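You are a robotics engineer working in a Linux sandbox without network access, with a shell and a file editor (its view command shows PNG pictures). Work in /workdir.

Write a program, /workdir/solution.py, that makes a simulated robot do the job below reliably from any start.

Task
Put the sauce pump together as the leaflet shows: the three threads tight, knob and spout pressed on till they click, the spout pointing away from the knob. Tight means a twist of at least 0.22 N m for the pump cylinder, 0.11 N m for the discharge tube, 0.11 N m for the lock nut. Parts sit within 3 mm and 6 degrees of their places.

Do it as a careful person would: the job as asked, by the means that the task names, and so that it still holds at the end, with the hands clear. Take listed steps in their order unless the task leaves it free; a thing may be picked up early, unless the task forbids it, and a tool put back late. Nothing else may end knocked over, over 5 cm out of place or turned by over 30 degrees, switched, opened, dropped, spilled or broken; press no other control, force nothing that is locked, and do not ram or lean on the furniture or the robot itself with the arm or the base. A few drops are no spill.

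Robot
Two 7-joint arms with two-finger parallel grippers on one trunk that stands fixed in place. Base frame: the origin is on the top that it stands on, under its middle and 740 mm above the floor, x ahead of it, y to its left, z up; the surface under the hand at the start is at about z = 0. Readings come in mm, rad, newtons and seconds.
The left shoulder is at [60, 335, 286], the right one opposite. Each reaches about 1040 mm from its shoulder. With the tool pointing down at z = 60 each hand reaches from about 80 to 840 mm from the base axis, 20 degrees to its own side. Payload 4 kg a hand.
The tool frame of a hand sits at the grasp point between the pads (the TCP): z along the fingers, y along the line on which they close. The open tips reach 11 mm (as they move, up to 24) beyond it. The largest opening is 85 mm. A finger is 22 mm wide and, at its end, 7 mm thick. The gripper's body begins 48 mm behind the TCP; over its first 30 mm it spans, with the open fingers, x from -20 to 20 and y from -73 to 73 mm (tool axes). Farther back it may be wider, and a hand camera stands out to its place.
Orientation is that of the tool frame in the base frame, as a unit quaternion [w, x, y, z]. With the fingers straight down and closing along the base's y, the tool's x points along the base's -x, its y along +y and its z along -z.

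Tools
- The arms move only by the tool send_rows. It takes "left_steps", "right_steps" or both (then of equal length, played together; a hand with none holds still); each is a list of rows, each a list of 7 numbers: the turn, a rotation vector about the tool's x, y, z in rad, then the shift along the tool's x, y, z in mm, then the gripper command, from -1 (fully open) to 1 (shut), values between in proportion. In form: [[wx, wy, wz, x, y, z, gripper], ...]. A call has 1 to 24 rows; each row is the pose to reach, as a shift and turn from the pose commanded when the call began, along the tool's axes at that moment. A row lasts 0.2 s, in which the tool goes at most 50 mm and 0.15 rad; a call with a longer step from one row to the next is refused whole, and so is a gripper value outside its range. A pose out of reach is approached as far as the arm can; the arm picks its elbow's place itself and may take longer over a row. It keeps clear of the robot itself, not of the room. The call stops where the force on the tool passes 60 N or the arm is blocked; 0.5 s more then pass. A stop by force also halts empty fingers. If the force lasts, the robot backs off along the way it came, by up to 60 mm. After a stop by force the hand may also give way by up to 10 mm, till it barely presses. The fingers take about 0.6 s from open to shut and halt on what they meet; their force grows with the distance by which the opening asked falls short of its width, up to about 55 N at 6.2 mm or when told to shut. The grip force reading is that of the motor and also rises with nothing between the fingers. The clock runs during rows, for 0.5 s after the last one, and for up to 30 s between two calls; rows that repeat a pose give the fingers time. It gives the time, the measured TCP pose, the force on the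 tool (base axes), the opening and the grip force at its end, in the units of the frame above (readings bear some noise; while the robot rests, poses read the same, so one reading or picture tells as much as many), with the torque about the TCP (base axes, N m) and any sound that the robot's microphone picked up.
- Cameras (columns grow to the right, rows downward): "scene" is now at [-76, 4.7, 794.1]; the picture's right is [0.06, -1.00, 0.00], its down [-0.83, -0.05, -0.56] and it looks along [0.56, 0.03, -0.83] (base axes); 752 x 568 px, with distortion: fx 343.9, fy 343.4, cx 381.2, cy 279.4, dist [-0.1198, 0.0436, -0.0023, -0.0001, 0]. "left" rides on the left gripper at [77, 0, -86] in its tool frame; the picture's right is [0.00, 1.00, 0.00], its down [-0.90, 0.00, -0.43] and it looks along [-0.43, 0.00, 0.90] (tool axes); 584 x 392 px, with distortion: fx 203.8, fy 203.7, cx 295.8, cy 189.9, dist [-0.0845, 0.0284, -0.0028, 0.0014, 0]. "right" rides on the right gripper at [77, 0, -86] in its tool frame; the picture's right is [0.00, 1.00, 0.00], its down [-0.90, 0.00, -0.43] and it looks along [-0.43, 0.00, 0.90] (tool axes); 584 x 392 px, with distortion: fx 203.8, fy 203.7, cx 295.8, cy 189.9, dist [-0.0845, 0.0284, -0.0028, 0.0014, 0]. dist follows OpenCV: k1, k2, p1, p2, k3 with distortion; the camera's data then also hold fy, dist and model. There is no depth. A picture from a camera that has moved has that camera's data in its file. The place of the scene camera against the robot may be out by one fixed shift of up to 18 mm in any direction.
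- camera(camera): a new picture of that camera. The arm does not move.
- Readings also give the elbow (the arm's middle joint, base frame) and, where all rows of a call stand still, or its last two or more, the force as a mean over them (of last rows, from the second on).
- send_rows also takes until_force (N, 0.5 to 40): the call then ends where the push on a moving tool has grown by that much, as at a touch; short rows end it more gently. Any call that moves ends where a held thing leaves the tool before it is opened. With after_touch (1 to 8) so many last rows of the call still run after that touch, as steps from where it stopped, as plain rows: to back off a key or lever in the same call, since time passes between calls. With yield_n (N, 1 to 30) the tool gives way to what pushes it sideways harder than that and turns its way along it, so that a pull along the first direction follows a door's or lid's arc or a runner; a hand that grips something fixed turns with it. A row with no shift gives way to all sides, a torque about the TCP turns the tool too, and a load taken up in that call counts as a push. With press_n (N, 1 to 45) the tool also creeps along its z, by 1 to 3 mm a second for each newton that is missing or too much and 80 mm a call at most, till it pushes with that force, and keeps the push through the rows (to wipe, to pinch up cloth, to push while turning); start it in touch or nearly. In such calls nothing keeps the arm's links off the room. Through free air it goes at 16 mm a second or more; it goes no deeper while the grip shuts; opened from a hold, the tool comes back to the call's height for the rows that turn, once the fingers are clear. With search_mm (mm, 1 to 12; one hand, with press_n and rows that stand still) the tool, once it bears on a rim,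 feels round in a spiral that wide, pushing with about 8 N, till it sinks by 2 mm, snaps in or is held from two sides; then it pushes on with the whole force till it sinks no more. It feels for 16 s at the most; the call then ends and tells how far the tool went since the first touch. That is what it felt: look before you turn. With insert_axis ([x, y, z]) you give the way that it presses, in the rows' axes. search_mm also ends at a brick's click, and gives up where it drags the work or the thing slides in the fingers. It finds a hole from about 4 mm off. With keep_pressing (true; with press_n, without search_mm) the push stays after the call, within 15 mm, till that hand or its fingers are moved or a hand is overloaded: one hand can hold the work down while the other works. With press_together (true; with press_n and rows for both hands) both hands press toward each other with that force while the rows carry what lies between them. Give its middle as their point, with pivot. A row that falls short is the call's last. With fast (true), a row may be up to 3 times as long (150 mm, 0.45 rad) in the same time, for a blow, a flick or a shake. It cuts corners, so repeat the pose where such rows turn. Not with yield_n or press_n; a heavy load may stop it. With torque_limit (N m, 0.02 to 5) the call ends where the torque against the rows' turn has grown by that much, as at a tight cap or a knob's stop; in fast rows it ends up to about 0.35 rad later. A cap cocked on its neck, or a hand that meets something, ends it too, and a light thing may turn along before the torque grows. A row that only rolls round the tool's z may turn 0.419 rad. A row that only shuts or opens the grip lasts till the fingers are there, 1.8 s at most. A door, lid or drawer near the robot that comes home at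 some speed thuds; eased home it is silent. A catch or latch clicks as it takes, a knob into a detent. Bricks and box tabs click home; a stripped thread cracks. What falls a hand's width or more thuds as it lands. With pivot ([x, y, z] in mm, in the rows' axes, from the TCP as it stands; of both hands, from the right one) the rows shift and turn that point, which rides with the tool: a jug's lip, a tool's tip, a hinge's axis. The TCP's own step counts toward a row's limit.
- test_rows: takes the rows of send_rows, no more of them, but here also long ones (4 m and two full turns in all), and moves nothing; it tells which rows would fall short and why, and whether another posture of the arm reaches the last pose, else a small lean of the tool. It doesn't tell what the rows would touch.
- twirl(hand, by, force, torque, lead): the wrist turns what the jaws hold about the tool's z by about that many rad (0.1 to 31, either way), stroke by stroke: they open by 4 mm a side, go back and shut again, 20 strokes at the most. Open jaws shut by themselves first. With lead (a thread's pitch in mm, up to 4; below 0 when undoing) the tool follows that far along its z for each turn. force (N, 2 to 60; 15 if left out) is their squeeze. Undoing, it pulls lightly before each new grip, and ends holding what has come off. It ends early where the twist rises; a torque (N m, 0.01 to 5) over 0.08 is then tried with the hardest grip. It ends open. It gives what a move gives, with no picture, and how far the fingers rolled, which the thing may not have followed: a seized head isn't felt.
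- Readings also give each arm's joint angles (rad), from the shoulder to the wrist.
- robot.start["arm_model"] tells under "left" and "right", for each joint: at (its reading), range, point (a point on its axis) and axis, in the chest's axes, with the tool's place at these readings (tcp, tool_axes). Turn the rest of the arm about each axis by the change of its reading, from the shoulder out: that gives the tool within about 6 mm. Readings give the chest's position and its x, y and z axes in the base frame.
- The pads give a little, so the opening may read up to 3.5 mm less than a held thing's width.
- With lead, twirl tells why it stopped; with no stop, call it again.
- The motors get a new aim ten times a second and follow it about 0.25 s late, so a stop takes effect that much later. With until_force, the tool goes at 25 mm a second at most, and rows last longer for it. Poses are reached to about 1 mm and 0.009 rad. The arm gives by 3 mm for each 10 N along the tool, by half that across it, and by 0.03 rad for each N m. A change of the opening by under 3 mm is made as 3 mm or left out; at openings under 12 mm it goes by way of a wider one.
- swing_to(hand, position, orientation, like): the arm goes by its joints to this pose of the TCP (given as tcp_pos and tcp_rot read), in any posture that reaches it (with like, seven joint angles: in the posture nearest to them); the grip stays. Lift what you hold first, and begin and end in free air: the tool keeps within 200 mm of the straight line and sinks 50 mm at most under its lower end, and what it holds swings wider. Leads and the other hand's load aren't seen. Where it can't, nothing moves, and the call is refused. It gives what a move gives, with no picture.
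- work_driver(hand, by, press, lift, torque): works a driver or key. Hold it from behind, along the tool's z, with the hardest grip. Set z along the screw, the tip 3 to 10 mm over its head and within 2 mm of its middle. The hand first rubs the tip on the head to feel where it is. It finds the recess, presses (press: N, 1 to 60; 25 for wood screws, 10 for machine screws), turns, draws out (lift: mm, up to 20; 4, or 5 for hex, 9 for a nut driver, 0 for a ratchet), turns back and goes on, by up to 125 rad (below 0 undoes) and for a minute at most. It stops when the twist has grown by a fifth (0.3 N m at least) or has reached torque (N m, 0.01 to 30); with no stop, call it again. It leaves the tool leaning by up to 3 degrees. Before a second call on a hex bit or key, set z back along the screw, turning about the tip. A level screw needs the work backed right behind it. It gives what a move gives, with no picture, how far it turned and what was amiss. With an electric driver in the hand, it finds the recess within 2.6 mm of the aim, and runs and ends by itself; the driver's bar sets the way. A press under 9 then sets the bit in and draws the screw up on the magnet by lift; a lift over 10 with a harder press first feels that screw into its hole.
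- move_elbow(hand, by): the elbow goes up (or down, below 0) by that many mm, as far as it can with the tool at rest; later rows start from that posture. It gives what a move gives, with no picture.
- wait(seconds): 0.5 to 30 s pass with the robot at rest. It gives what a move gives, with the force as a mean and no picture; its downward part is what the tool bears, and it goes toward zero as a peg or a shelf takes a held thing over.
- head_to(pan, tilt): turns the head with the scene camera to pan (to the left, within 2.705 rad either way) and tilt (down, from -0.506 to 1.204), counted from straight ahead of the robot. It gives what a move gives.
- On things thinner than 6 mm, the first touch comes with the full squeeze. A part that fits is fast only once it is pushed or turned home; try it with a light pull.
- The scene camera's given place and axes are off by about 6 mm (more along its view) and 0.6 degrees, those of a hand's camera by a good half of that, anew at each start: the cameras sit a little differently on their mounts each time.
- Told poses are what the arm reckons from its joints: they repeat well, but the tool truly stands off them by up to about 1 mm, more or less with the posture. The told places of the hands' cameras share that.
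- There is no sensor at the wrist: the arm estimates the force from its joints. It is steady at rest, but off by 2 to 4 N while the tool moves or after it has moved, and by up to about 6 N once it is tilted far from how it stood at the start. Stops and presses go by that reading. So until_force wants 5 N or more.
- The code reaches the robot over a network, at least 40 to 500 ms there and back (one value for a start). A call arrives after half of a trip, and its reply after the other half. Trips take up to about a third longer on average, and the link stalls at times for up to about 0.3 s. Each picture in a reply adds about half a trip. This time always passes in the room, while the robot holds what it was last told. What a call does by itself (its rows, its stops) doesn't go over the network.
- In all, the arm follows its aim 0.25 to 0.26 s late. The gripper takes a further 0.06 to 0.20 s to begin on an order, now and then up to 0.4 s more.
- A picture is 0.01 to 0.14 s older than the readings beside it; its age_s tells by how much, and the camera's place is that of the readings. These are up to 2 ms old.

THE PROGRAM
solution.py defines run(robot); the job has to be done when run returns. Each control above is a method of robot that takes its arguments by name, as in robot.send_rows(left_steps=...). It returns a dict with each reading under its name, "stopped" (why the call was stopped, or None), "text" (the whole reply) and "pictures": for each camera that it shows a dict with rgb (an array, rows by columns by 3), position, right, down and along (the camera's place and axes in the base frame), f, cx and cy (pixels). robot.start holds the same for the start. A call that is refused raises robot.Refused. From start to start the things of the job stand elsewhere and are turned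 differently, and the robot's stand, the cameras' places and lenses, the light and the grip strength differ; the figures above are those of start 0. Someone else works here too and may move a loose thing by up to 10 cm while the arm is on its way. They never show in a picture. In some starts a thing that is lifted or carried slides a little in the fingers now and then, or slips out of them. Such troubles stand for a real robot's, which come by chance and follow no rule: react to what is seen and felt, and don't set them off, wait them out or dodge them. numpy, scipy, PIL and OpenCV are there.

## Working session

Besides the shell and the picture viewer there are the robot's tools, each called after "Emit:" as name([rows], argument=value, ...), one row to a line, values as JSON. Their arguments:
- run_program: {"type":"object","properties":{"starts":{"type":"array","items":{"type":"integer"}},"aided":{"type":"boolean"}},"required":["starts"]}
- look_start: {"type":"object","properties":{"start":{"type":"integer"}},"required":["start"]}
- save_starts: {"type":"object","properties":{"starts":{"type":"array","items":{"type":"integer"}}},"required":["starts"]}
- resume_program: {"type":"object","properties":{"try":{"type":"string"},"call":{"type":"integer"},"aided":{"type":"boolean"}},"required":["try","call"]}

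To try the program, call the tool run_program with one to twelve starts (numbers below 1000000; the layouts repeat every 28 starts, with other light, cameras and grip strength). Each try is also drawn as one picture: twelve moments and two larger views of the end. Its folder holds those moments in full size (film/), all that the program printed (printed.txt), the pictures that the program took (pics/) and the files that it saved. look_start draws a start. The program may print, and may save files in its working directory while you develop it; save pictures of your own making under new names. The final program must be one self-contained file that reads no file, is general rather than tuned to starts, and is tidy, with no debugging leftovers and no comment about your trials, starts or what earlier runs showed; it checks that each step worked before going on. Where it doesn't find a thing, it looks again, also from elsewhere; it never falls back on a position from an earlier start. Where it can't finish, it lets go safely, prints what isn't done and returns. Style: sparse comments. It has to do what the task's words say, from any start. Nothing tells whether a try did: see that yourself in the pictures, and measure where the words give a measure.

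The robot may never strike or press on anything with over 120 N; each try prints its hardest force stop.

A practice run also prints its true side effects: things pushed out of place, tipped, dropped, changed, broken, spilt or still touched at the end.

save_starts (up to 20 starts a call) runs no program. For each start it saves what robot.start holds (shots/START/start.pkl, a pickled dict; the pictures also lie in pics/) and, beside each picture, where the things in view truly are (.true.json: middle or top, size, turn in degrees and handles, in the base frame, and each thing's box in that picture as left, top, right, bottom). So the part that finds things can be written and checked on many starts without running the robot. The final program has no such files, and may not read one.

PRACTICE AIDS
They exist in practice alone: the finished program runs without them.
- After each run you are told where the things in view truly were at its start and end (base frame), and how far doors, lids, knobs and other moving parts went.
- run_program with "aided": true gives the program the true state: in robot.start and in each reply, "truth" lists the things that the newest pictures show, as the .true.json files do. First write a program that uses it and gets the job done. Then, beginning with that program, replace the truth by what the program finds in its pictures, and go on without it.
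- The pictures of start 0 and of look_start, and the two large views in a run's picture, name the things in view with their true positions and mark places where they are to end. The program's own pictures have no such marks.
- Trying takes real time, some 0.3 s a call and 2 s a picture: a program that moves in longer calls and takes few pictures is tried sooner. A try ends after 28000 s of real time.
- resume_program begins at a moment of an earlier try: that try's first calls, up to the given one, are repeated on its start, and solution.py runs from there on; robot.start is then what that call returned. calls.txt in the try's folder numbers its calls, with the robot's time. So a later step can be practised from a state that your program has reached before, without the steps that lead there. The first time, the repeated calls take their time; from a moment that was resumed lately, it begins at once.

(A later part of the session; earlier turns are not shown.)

```bash
cd /workdir && cat ed.py off.py; cat src/e_shapes.py | sed -n 1,118p; sed -n 1,111p src/c_collide.py
```

```text
def sub(f,a,b):
    f=f if '/' in f else [x for x in __import__('glob').glob('/workdir/src/'+f+'_*.py')][0]
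    s=open(f).read(); assert s.count(a)==1,(f,a,s.count(a)); open(f,'w').write(s.replace(a,b))
def between(f,a,z,b):
    f=f if '/' in f else [x for x in __import__('glob').glob('/workdir/src/'+f+'_*.py')][0]
    s=open(f).read(); i=s.index(a); j=s.index(z,i+1) if z else len(s); open(f,'w').write(s[:i]+b+s[j:])
"""offline access to checkpoints and saved views"""
import lib,sys,pickle,glob
from dv import *
sys.modules['solmod']=lib
np.set_printoptions(suppress=True,precision=2,linewidth=200)
def ck(run,c,cls=None):
    d,_,_=pickle.load(open(glob.glob(f'runs/*{run}/ck_{c}.pkl')[-1],'rb')); cls=cls or getattr(lib,'Assembler',Handler)
    s=cls.__new__(cls); s.doubted=[]; s.unsure=[]; s.__dict__.update(d); s.moved=set(s.moved)
    for a in s.arms.values(): a.rig=s
    s.plate=s.parts['bridge plate']
    for p in kit(): s.parts[p.name].__dict__.update({k:v for k,v in p.__dict__.items() if k not in('T','seat')})
    return s
def vw(s,run,c):
    d=pickle.load(open(glob.glob(f'runs/*{run}/vw/{c}.pkl')[-1],'rb')); v=View.__new__(View); v.__dict__.update(d); v.rgb=cv2.imdecode(d['png'],1); v.arm=s.arms[d['hand']]; v.hand=[b.moved(inverse(v.tool)) for b in v.blinds[:12]]; return v
class Shape:
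    """A rigid thing in its own frame.

    creases: point, tangent, the normals of the two faces, 1 if convex, weight.
    limbs: points on an axis (centre, axis, radius, slope) whose outline depends on the view.
    """

    def __init__(self, creases=(), limbs=(), solids=()):
        self.creases, self.limbs = np.reshape(creases, (-1, 14)), np.reshape(limbs, (-1, 8))
        self.solids = list(solids)

    def __add__(self, other):
        return Shape(np.vstack([self.creases, other.creases]), np.vstack([self.limbs, other.limbs]),
                     self.solids + other.solids)

    def moved(self, T):
        creases, limbs = self.creases.copy(), self.limbs.copy()
        creases[:, :3], limbs[:, :3] = apply(T, creases[:, :3]), apply(T, limbs[:, :3])
        creases[:, 3:12] = (creases[:, 3:12].reshape(-1, 3) @ T[:3, :3].T).reshape(-1, 9)
        limbs[:, 3:6] = limbs[:, 3:6] @ T[:3, :3].T
        return Shape(creases, limbs, [s.moved(T) for s in self.solids])

    def around(self, point, radius):
        """The edges near a point."""
        return Shape(*(rows[np.linalg.norm(rows[:, :3] - point, axis=1) < radius] for rows in (self.creases, self.limbs)),
                     self.solids)

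    def edges(self, eye):
        """Points, tangents and weights of the edges seen from the eye."""
        c = self.creases
        sight = unit(eye - c[:, :3])
        facing = np.stack([(sight * c[:, 6:9]).sum(1), (sight * c[:, 9:12]).sum(1)])
        seen = np.where(c[:, 12] > 0, facing.max(0) > 0.12, facing.min(0) > 0.2)
        weight = c[:, 13] * np.where(facing.min(0) > 0.1, 0.5, 1.0)
        centre, axis, radius, slope = self.limbs[:, :3], self.limbs[:, 3:6], self.limbs[:, 6], self.limbs[:, 7]
        ahead = ((eye - centre) * axis).sum(1)
        across = eye - centre - ahead[:, None] * axis
        cosine = (radius + slope * ahead) / (np.linalg.norm(across, axis=1) + 1e-9)
        keep = np.abs(cosine) < 0.93
        points, tangents, weights = [c[seen, :3]], [c[seen, 3:6]], [weight[seen]]
        for side in (-1, 1):
            out = unit(across) * cosine[:, None] + side * np.cross(axis, unit(across)) * np.sqrt(
                np.clip(1 - cosine**2, 0, 1))[:, None]
            points.append((centre + out * radius[:, None])[keep])
            tangents.append(unit(axis + out * slope[:, None])[keep])
            weights.append(np.linalg.norm(np.cross(unit(eye - centre), axis), axis=1)[keep])
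        points, tangents, weights = np.vstack(points), np.vstack(tangents), np.concatenate(weights)
        free = np.ones(len(points), bool)
        for solid in self.solids:
            free &= ~solid.hides(points, eye, -0.5)
        return points[free], tangents[free], weights[free]


def lathe(*profile, spacing=2.5):
    """A turned part from its outline (radius, height): bottom bore, up the outside, top bore."""
    p = np.array(profile, float)
    ways = unit(np.diff(p, axis=0))
    creases, limbs, solids = [], [], []
    for k, (r, z) in enumerate(p):
        before, after = ways[max(k - 1, 0)], ways[min(k, len(ways) - 1)]
        plain = before @ after > 0.99
        convex = plain or before[0] * after[1] - before[1] * after[0] > 0
        for a in np.linspace(0, 2 * np.pi, max(16, int(2 * np.pi * r / spacing)), endpoint=False) if r else ():
            out = heading(a)
            creases.append([*(r * out + z * UP), *np.cross(UP, out), *(before[1] * out - before[0] * UP),
                            *(after[1] * out - after[0] * UP), convex, 2.0 if plain else 1.0 if convex else 0.6])
    for (r0, z0), (r1, z1) in zip(p, p[1:]):
        if z1 > z0:
            count = int(np.hypot(z1 - z0, r1 - r0) / spacing)
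            for s in (np.arange(count) + 0.5) / max(count, 1):
                limbs.append([0, 0, z0 + s * (z1 - z0), *UP, r0 + s * (r1 - r0), (r1 - r0) / (z1 - z0)])
            cuts = np.linspace((r0, z0), (r1, z1), 2 + int(abs(r1 - r0) / 3))
            solids += [Solid(pose((0, 0, (a[1] + b[1]) / 2)), (min(a[0], b[0]), (b[1] - a[1]) / 2))
                       for a, b in zip(cuts, cuts[1:])]
    return Shape(creases, limbs, solids)


def block(centre, half, spacing=4.0):
    """A box with its upper and upright edges."""
    half, basis, creases = np.array(half, float), np.eye(3), []
    for k in range(3):
        i, j = (k + 1) % 3, (k + 2) % 3
        for si, sj in ((1, 1), (1, -1), (-1, 1), (-1, -1)):
            n1, n2 = si * basis[i], sj * basis[j]
            count = int(2 * half[k] / spacing)
            for s in (np.arange(count) + 0.5) / max(count, 1) * 2 - 1:
                creases.append([*(centre + half * (n1 + n2 + s * basis[k])), *basis[k], *n1, *n2, 1,
                                0.4 if min(n1[2], n2[2]) < 0 else 1.0])
    return Shape(creases, (), [Solid(pose(centre), half)])


def hole(centre, radius, facing=1):
    ring = lathe((radius + 1, 0), (radius, 0)) if facing > 0 else lathe((radius, 0), (radius + 1, 0))
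    return Shape(ring.creases[np.abs(np.hypot(*ring.creases[:, :2].T) - radius) < 0.1]).moved(pose(centre))


def lines(*ends, spacing=2.5):
    """Straight edges that show from the side of +x."""
    return Shape([[*point, *unit(np.subtract(b, a)), *EX, *EX, 1, 2.0] for a, b in ends
                  for point in np.linspace(a, b, 3 + int(norm(np.subtract(b, a)) / spacing))])


def ball(radius):
    k = np.arange(18)
    z = (k + 0.5) / 18
    axes = np.column_stack([np.sqrt(1 - z**2) * np.cos(2.4 * k), np.sqrt(1 - z**2) * np.sin(2.4 * k), z])
    return Shape((), [[0, 0, radius, *a, radius, 0] for a in axes], [Solid(pose(UP * radius), (0.7 * radius,) * 2)])


def pipe(corners, radius, spacing=2.5):
    corners, limbs, solids = np.array(corners, float), [], []
    for a, b in zip(corners, corners[1:]):
        count = max(1, int(norm(b - a) / spacing))
        limbs += [[*(a + (b - a) * (k + 0.5) / count), *unit(b - a), radius, 0] for k in range(count)]
        solids.append(Solid(pose((a + b) / 2, axes_from(b - a)), (radius, norm(b - a) / 2)))
    end = hole((0, 0, 0), radius).moved(pose(corners[-1], axes_from(corners[-1] - corners[-2])))
    end.creases[:, 9:12], end.creases[:, 13] = unit(end.creases[:, :3] - corners[-1]), 1.0
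    return Shape((), limbs, solids) + end
PALM = -48.0
CAMERA_AT = np.array([77.0, 0.0, -86.0])
CAMERA_AXES = axes_from([-0.4314, 0, 0.9022], EY)


def finger_reach(opening):
    """How far the finger tips stand beyond the TCP."""
    return 24.3 - 0.92 * (57.15 - np.sqrt(57.15**2 - (opening / 2 - 4.9) ** 2))


def lattice(xs, ys, zs, radius):
    return np.array([(x, y, z, radius) for x in xs for y in ys for z in zs], float)


def chain(a, b, radius, spacing=0.8):
    count = int(np.ceil(norm(np.subtract(b, a)) / (spacing * radius))) + 1
    return np.column_stack([np.linspace(a, b, count), np.full(count, radius)])


HAND_BODY = np.vstack([
    lattice((-10, 0, 10), (-24, -12, 0, 12, 24), (-58, -72, -88), 11),
    chain((0, 0, -120), (0, 0, -250), 41, 0.5), lattice((0,), (0,), (-275, -310), 56),
    lattice((-46,), (-9, 9), (-92, -110), 14), lattice((-28, 28), (-14, 14), (-108,), 13),
    lattice((78, 86), (-5, 5), (-97,), 17), chain((45, 0, -116), (68, 0, -104), 14),
    lattice((45, 68), (-34, -12, 12, 34), (-154,), 17)])


def hand_spheres(opening):
    """The hand as spheres (x, y, z, radius) in the tool frame."""
    tip, y = finger_reach(opening), opening / 2
    knuckle = (62 + 0.04 * opening, -70 - 0.15 * opening)
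    finger = np.vstack([
        lattice((-11, 0, 11), (y, y + 7), (tip,), 0),
        lattice((-7.5, 0, 7.5), (y + 3.5,), tip - np.arange(3.5, 36, 6), 3.5),
        lattice((-7, 0, 7), (y + 8,), tip - np.arange(13, 36, 7), 4),
        *[chain((x, y + 8, tip - 44), (x, 13, -78), 8, 1.2) for x in (-12, 0, 12)],
        *[chain((x, y + 21, tip - 43), (x, knuckle[0] - 6, knuckle[1]), 9, 1.2) for x in (-8, 8)],
        *[chain((x, knuckle[0] - 6, knuckle[1]), (x, 34, -88), 9, 1.2) for x in (-6, 6)]])
    return np.vstack([finger, finger * (1, -1, 1, 1), HAND_BODY])


def carried(spheres, poses):
    """Spheres of a rigid body at each of the poses: (poses, spheres, 4)."""
    centres = spheres[:, :3] @ poses[:, :3, :3].transpose(0, 2, 1) + poses[:, None, :3, 3]
    return np.concatenate([centres, np.broadcast_to(spheres[:, 3:], centres.shape[:2] + (1,))], 2)


class Solid:
    """A box (three half sizes) or an upright cylinder (radius and half height) round the origin of T."""

    def __init__(self, T, half, margin=0.0):
        self.T, self.half, self.margin = T, np.array(half, float), margin

    def distance(self, points):
        p = np.abs((points - self.T[:3, 3]) @ self.T[:3, :3])
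        if len(self.half) == 2:
            p = np.stack([np.hypot(p[..., 0], p[..., 1]), p[..., 2]], -1)
        p = p - self.half
        return np.linalg.norm(np.maximum(p, 0), axis=-1) + np.minimum(p.max(axis=-1), 0) - self.margin

    def moved(self, T, margin=0.0):
        return Solid(T @ self.T, self.half, self.margin + margin)

    def hides(self, points, eye, grow):
        """Which of the points it hides from the eye."""
        p, e = (points - self.T[:3, 3]) @ self.T[:3, :3], (eye - self.T[:3, 3]) @ self.T[:3, :3]
        d, half = e - p + 1e-9, self.half + grow
        flat = slice(0, 3) if len(half) == 3 else slice(2, 3)
        h = half if len(half) == 3 else half[1:]
        a, b = (-h - p[:, flat]) / d[:, flat], (h - p[:, flat]) / d[:, flat]
        enter, leave = np.minimum(a, b).max(axis=1), np.maximum(a, b).min(axis=1)
        if len(half) == 2:
            dd = (d[:, :2] ** 2).sum(1)
            nearest = -(p[:, :2] * d[:, :2]).sum(1) / dd
            inside = nearest**2 - ((p[:, :2] ** 2).sum(1) - half[0] ** 2) / dd
            span = np.where(inside > 0, np.sqrt(np.abs(inside)), -1.0)
            enter, leave = np.maximum(enter, nearest - span), np.minimum(leave, nearest + span)
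        return (leave > np.maximum(enter, 0)) & (enter < 1)


def bar(a, b, half_x, half_y):
    a, b = np.array(a, float), np.array(b, float)
    return Solid(pose((a + b) / 2, axes_from(b - a)), (half_x, half_y, norm(b - a) / 2))


def hand_solids(opening):
    """The parts of the hand that stand in a camera's way, in the tool frame."""
    tip, y = finger_reach(opening), opening / 2
    solids = [bar((0, 0, PALM), (0, 0, -100), 15, 38), Solid(pose((0, 0, -200)), (39, 100))]
    for s in (-1, 1):
        solids += [bar((0, s * (y + 3.5), tip), (0, s * (y + 3.5), tip - 38), 11, 3.5),
                   bar((0, s * (y + 9), tip - 9), (0, s * (y + 9), tip - 45), 9, 4),
                   bar((0, s * (y + 9), tip - 38), (0, s * 13, -84), 20, 8),
                   bar((0, s * (y + 4), tip - 43), (0, s * (y + 32), tip - 48), 15, 8),
                   bar((0, s * (y + 23), tip - 43), (0, s * (56 + 0.08 * opening), -85), 15, 10)]
    return solids


def clearance(spheres, solids, enough=40.0):
    """Least distance of each set of spheres from the solids, told up to `enough`."""
    least = np.full(len(spheres), enough)
    low = (spheres[..., :3] - spheres[..., 3:]).min(axis=1)
    high = (spheres[..., :3] + spheres[..., 3:]).max(axis=1)
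    for solid in solids:
        extent = np.abs(solid.T[:3, :3]) @ solid.half[[0, -2, -1]] + solid.margin + enough
        a, b = solid.T[:3, 3] - extent, solid.T[:3, 3] + extent
        near = np.flatnonzero((low < b).all(axis=1) & (high > a).all(axis=1) & (least > -5))
        if len(near):
            s = spheres[near]
            least[near] = np.minimum(least[near], (solid.distance(s[..., :3]) - s[..., 3]).min(axis=1))
    return least
```

```bash
cd /workdir && wc -l src/*.py && cat src/a_base.py src/d_arm.py
```

```text
    81 src/a_base.py
    77 src/b_kin.py
   111 src/c_collide.py
   242 src/d_arm.py
   118 src/e_shapes.py
   247 src/f_vision.py
   200 src/g_parts.py
   193 src/h_search.py
   213 src/i_bench.py
   283 src/j_handling.py
   519 src/k_steps.py
  2284 total
"""Assembles the sauce pump in the order of its leaflet. Units: mm, rad, N."""
import copy
import re
from collections import deque, namedtuple
from functools import cached_property

import cv2
import numpy as np
from scipy.spatial.transform import Rotation

HANDS = ("left", "right")
UP = np.array([0.0, 0.0, 1.0])
EX = np.array([1.0, 0.0, 0.0])
EY = np.array([0.0, 1.0, 0.0])


def unit(v):
    v = np.asarray(v, float)
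    return v / np.maximum(np.linalg.norm(v, axis=-1, keepdims=True), 1e-12)


def norm(v):
    return float(np.linalg.norm(v))


def rot(vector):
    return Rotation.from_rotvec(vector).as_matrix()


def rotvec(matrix):
    return Rotation.from_matrix(matrix).as_rotvec()


def heading(angle):
    return np.array([np.cos(angle), np.sin(angle), 0.0])


def angle_between(a, b):
    return float(np.arccos(np.clip(unit(a) @ unit(b), -1, 1)))


def pose(position=(0, 0, 0), axes=None):
    T = np.eye(4)
    T[:3, 3] = position
    if axes is not None:
        T[:3, :3] = axes
    return T


def roll(angle):
    return pose(axes=rot(UP * angle))


def inverse(T):
    return pose(-T[:3, :3].T @ T[:3, 3], T[:3, :3].T)


def apply(T, points):
    return np.asarray(points, float) @ T[:3, :3].T + T[:3, 3]


def shifted(T, by):
    return pose(T[:3, 3] + by, T[:3, :3])


def axes_from(z, x=EX):
    """Right-handed axes with the given z, and x as near the given one as can be."""
    z = unit(z)
    if abs(z @ unit(x)) > 0.999:
        x = np.roll(x, 1)
    y = unit(np.cross(z, x))
    return np.column_stack([np.cross(y, z), y, z])


def blend(A, B, share):
    turn = rotvec(A[:3, :3].T @ B[:3, :3])
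    return pose(A[:3, 3] + share * (B[:3, 3] - A[:3, 3]), A[:3, :3] @ rot(share * turn))


def gap(A, B):
    return norm(A[:3, 3] - B[:3, 3]), norm(rotvec(A[:3, :3].T @ B[:3, :3]))
FULLY_OPEN = 85.0


class Trouble(Exception):
    """A step did not go as planned."""


class Missing(Trouble):
    """A part could not be found."""


class Reversed(Trouble):
    """The held part is upside down, which its looks did not tell."""


class Dropped(Exception):
    """The held part left the fingers."""


def steps_along(path, shift=45.0, turn=0.14):
    """Poses along a path, as few as the limits of a row allow. After a long leg the corner is repeated, lest it be cut."""
    steps, count = [], 0
    for a, b in zip(path, path[1:]):
        far, turned = gap(a, b)
        steps += [a] * (count > 1)
        count = int(np.ceil(max(far / shift, turned / turn, 1e-6)))
        steps += [blend(a, b, (k + 1) / count) for k in range(count)]
    return steps


class Arm:
    def __init__(self, rig, name):
        start = rig.robot.start
        self.rig, self.robot, self.name = rig, rig.robot, name
        self.kin = Kinematics(start["arm_model"][name], pose(start["chest position"], np.array(start["chest axes"]).T))
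        self.aim = self.T
        self.opening = FULLY_OPEN
        self.part, self.held, self.gripped, self.touched, self.trail = None, None, FULLY_OPEN, False, []
        self.mount = inverse(self.T) @ told_place(start["pictures"][name])
        self.correction = np.eye(4)

    def reading(self, key):
        return np.array(self.rig.state[f"{self.name}_{key}"], float)

    @property
    def T(self):
        return pose(self.reading("tcp_pos"), Rotation.from_quat(np.roll(self.reading("tcp_rot"), -1)).as_matrix())

    @property
    def q(self):
        return self.reading("joint angles")

    @property
    def width(self):
        return float(self.reading("grip_width"))

    @property
    def force(self):
        return self.reading("wrist_force")

    def command(self, tool, **arguments):
        reply = self.rig.state = getattr(self.robot, tool)(**arguments)
        self.rig.heard += sounds(reply)
        return reply

    def send(self, goals, **options):
        """Plays the goals as rows; tells why it stopped, if it did."""
        grip = float(np.clip(1 - self.opening / 42.6, -1, 1))
        for first in range(0, len(goals), 24):
            steps = inverse(self.aim) @ np.array(goals[first:first + 24])
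            rows = [[*map(float, rotvec(s[:3, :3])), *map(float, s[:3, 3]), grip] for s in steps]
            stopped = self.command("send_rows", **{f"{self.name}_steps": rows}, **options)["stopped"]
            last = self.aim @ steps[-1]
            self.aim = self.T if stopped or "press_n" in options else pose(last[:3, 3], axes_from(last[:3, 2], last[:3, 0]))
            if stopped and self.part and "left the tool" in stopped:
                raise Dropped(f"the {self.part.name} slipped from the fingers")
            if stopped:
                return stopped
        return None

    def move(self, *goals, shift=45.0, turn=0.14, **options):
        return self.send(steps_along([self.aim, *goals], shift, turn), **options)

    def grip(self, opening, rows=1):
        self.opening = opening
        return self.send([self.aim] * rows)

    def aimed_at(self, goal):
        """The pose to command so that the tool, lagging as it does now, comes to the goal."""
        return goal @ inverse(self.T) @ self.aim

    def settle(self, goal, within=0.35, tries=3):
        for _ in range(tries):
            far, turned = gap(self.T, goal)
            if far < within and turned < 0.006:
                break
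            self.move(self.aimed_at(blend(self.T, goal, 0.85)))

    def links(self, q):
        _, points, _ = self.kin.forward(q)
        shares = np.linspace(0, 1, 6)[:, None]
        centres = np.concatenate([points[:, None, a] + shares * (points[:, None, b] - points[:, None, a])
                                  for a, b in ((2, 3), (3, 5))], 1)
        return np.concatenate([centres, np.full(centres.shape[:2] + (1,), 60.0)], 2)

    def body(self):
        """The hand and what it holds, as spheres."""
        load = apply(self.held, self.part.skin) if self.part else np.zeros((0, 3))
        return np.vstack([hand_spheres(max(self.opening, self.width)), np.pad(load, ((0, 0), (0, 1)), constant_values=2.0)])

    def effort(self, goals, solids):
        """How awkward each goal is for the arm; infinite where it is out of reach."""
        costs = np.full(len(goals), np.inf)
        for flipped, (q, reached) in enumerate(self.kin.postures(goals) if len(goals) else ()):
            margin = np.maximum(self.kin.margin(q), 0.01)
            bend = np.abs(q[:, 5]) + 1e-3
            fine = reached & (margin > 0.12) & (bend > 0.3) & (clearance(self.links(q), solids) > 15)
            cost = 2.0 * flipped + 0.12 * np.abs(q - self.q).max(axis=1) + 0.25 / margin + 0.25 / bend**2
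            costs = np.minimum(costs, np.where(fine, cost, np.inf))
        return costs

    def track(self, path, q=None):
        """The joint angles that the controller will take along the path, and whether each pose is within reach."""
        q, taken = self.q if q is None else q, []
        for goal in path:
            q, reached = self.kin.solve(goal[None], q, 3)
            taken.append((q[0], reached[0]))
        return map(np.array, zip(*taken))

    def can_follow(self, path, solids, slack):
        """Whether the arm gets along the path, clear of its joints' ends, of a straight wrist and of the solids."""
        q, reached = self.track(path)
        return (reached.all() and self.kin.margin(q).min() > min(slack, self.kin.margin(self.q) - 0.06)
                and np.abs(q[:, 5]).min() > min(0.22, abs(self.q[5]) - 0.05)
                and clearance(self.links(q), solids).min() > min(8.0, clearance(self.links(self.q[None]), solids)[0] - 2))

    def raised(self, T, height):
        """The pose lifted to a height, drawn in where the arm would be too short or the wrist too bent."""
        if height <= T[2, 3]:
            return T
        inward = unit((self.kin.points[1] - T[:3, 3]) * (1, 1, 0))
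        poses = np.array([shifted(T, UP * (height - T[2, 3]) + back * inward) for back in range(0, 301, 20)])
        q = self.kin.seeds(poses)
        return poses[np.argmax((q[:, 3] > 0.6) & (np.abs(q[:, 5]) < 1.82))]

    def ways_up(self, T, height):
        """Ways from a pose up to a height: straight, or first back along the tool or aside."""
        yield [T, self.raised(T, height)]
        for out in [T @ pose((0, 0, -70))] + [shifted(T, 40 * heading(a) + 10 * UP) for a in np.arange(6) * np.pi / 3]:
            yield [T, out, self.raised(out, height)]

    def arrivals(self, way):
        """Postures at the way's end from which the arm can go back along it to a good posture at its start."""
        ends = [self.track(steps_along(way, 30.0, 0.12), q[0]) for q, reached in self.kin.postures(way[0][None]) if reached[0]]
        return [q[-1] for q, reached in ends if reached.all()]

    def routes(self, goal, clear):
        yield [self.T, goal]
        floor = min(self.T[2, 3], goal[2, 3])
        for height in [floor + 40] + [h for h in (130, 190, 250, 320, 400) if h > floor + 60]:
            up, down = (next(filter(clear, self.ways_up(T, height)), None) for T in (self.T, goal))
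            if up and down:
                yield up + down[::-1]
                here = self.kin.solve(up[-1][None], self.q)[0][0]
                for there in self.arrivals(down):
                    yield [*up, *self.kin.forward(np.linspace(here, there, 14)[1:-1])[0], *down[::-1]]

    def route(self, goal, solids, onward, margin, slack=0.08):
        body, ends = self.body(), np.array([self.T, goal])
        room = clearance(carried(body, ends), solids)

        def clear(way):
            path = np.array(steps_along(way, 12.0, 0.07))
            to_end = np.linalg.norm(path[:, None, :3, 3] - ends[:, :3, 3], axis=2)
            return (clearance(carried(body, path), solids) >= np.minimum(margin, (room - 1.5 + 0.1 * to_end).min(axis=1))).all()

        return next((way for way in self.routes(goal, clear)
                     if clear(way) and self.can_follow(steps_along(way + list(onward), 30.0, 0.12), solids, slack)), None)

    def lift_elbow(self, tolerated):
        best, reached = self.kin.solve(self.T[None], self.q, 40, 0.5)
        rise = self.kin.forward(best)[1][0, 3, 2] - self.reading("elbow")[2]
        if reached[0] and rise > tolerated:
            self.command("move_elbow", hand=self.name, by=float(rise))
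            self.aim = self.T

    def swing(self, goal, solids, branch):
        """Changes posture high above the work."""
        for height in (380, 450):
            a, b = self.raised(self.T, height), self.raised(goal, height)
            way, postures = self.route(a, solids, (), 10.0), self.arrivals([goal, b])[branch:]
            if way and postures:
                self.move(*way[1:])
                turn = np.roll(Rotation.from_matrix(b[:3, :3]).as_quat(), 1)
                try:
                    self.command("swing_to", hand=self.name, position=b[:3, 3].tolist(), orientation=turn.tolist(),
                                 like=postures[0].tolist())
                except self.robot.Refused:
                    continue
                self.aim = self.T
                return

    def back_out(self, solids):
        """Returns to a high pose that the arm has passed before."""
        for T in [T for T in reversed(self.trail) if T[2, 3] > self.T[2, 3] + 30][:6]:
            way = self.route(T, solids, (), 6.0)
            if way:
                self.move(*way[1:])
                return

    def travel(self, goal, solids, onward=(), insist=True):
        """Goes to the goal clear of the solids, in a posture from which the onward poses can be reached too."""
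        self.lift_elbow(45.0)
        remedies = [lambda: self.lift_elbow(4.0), lambda: self.swing(goal, solids, 0), lambda: self.back_out(solids),
                    lambda: self.swing(goal, solids, 1)]
        for remedy in remedies * insist + [None]:
            way = next(filter(None, (self.route(goal, solids, onward, *room) for room in ((14.0, 0.18), (14.0,), (3.0,)))), None)
            if way:
                self.aim, self.trail = self.T, (self.trail + way[:-1])[-30:]
                stopped = self.move(*way[1:])
                far, turned = gap(self.T, goal)
                if not stopped and far < 6 and turned < 0.05:
                    return
            if remedy:
                remedy()
        raise Trouble(f"the {self.name} arm found no way to {goal[:3, 3].round()}")

    def camera_pose(self, eye, towards, down):
        """The tool pose that puts the camera at `eye`, looking at a point."""
        along = unit(towards - eye)
        return pose(eye, axes_from(along, np.cross(down, along))) @ inverse(self.mount)

    def picture(self):
        return View(self.robot.camera(camera=self.name)["pictures"][self.name], self)


def told_place(picture):
    return pose(picture["position"], axes_from(picture["along"], picture["right"]))


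def sounds(reply):
    return [line for line in reply["text"].splitlines() if re.search(r"sound|heard|click|thud|crack", line)]
```

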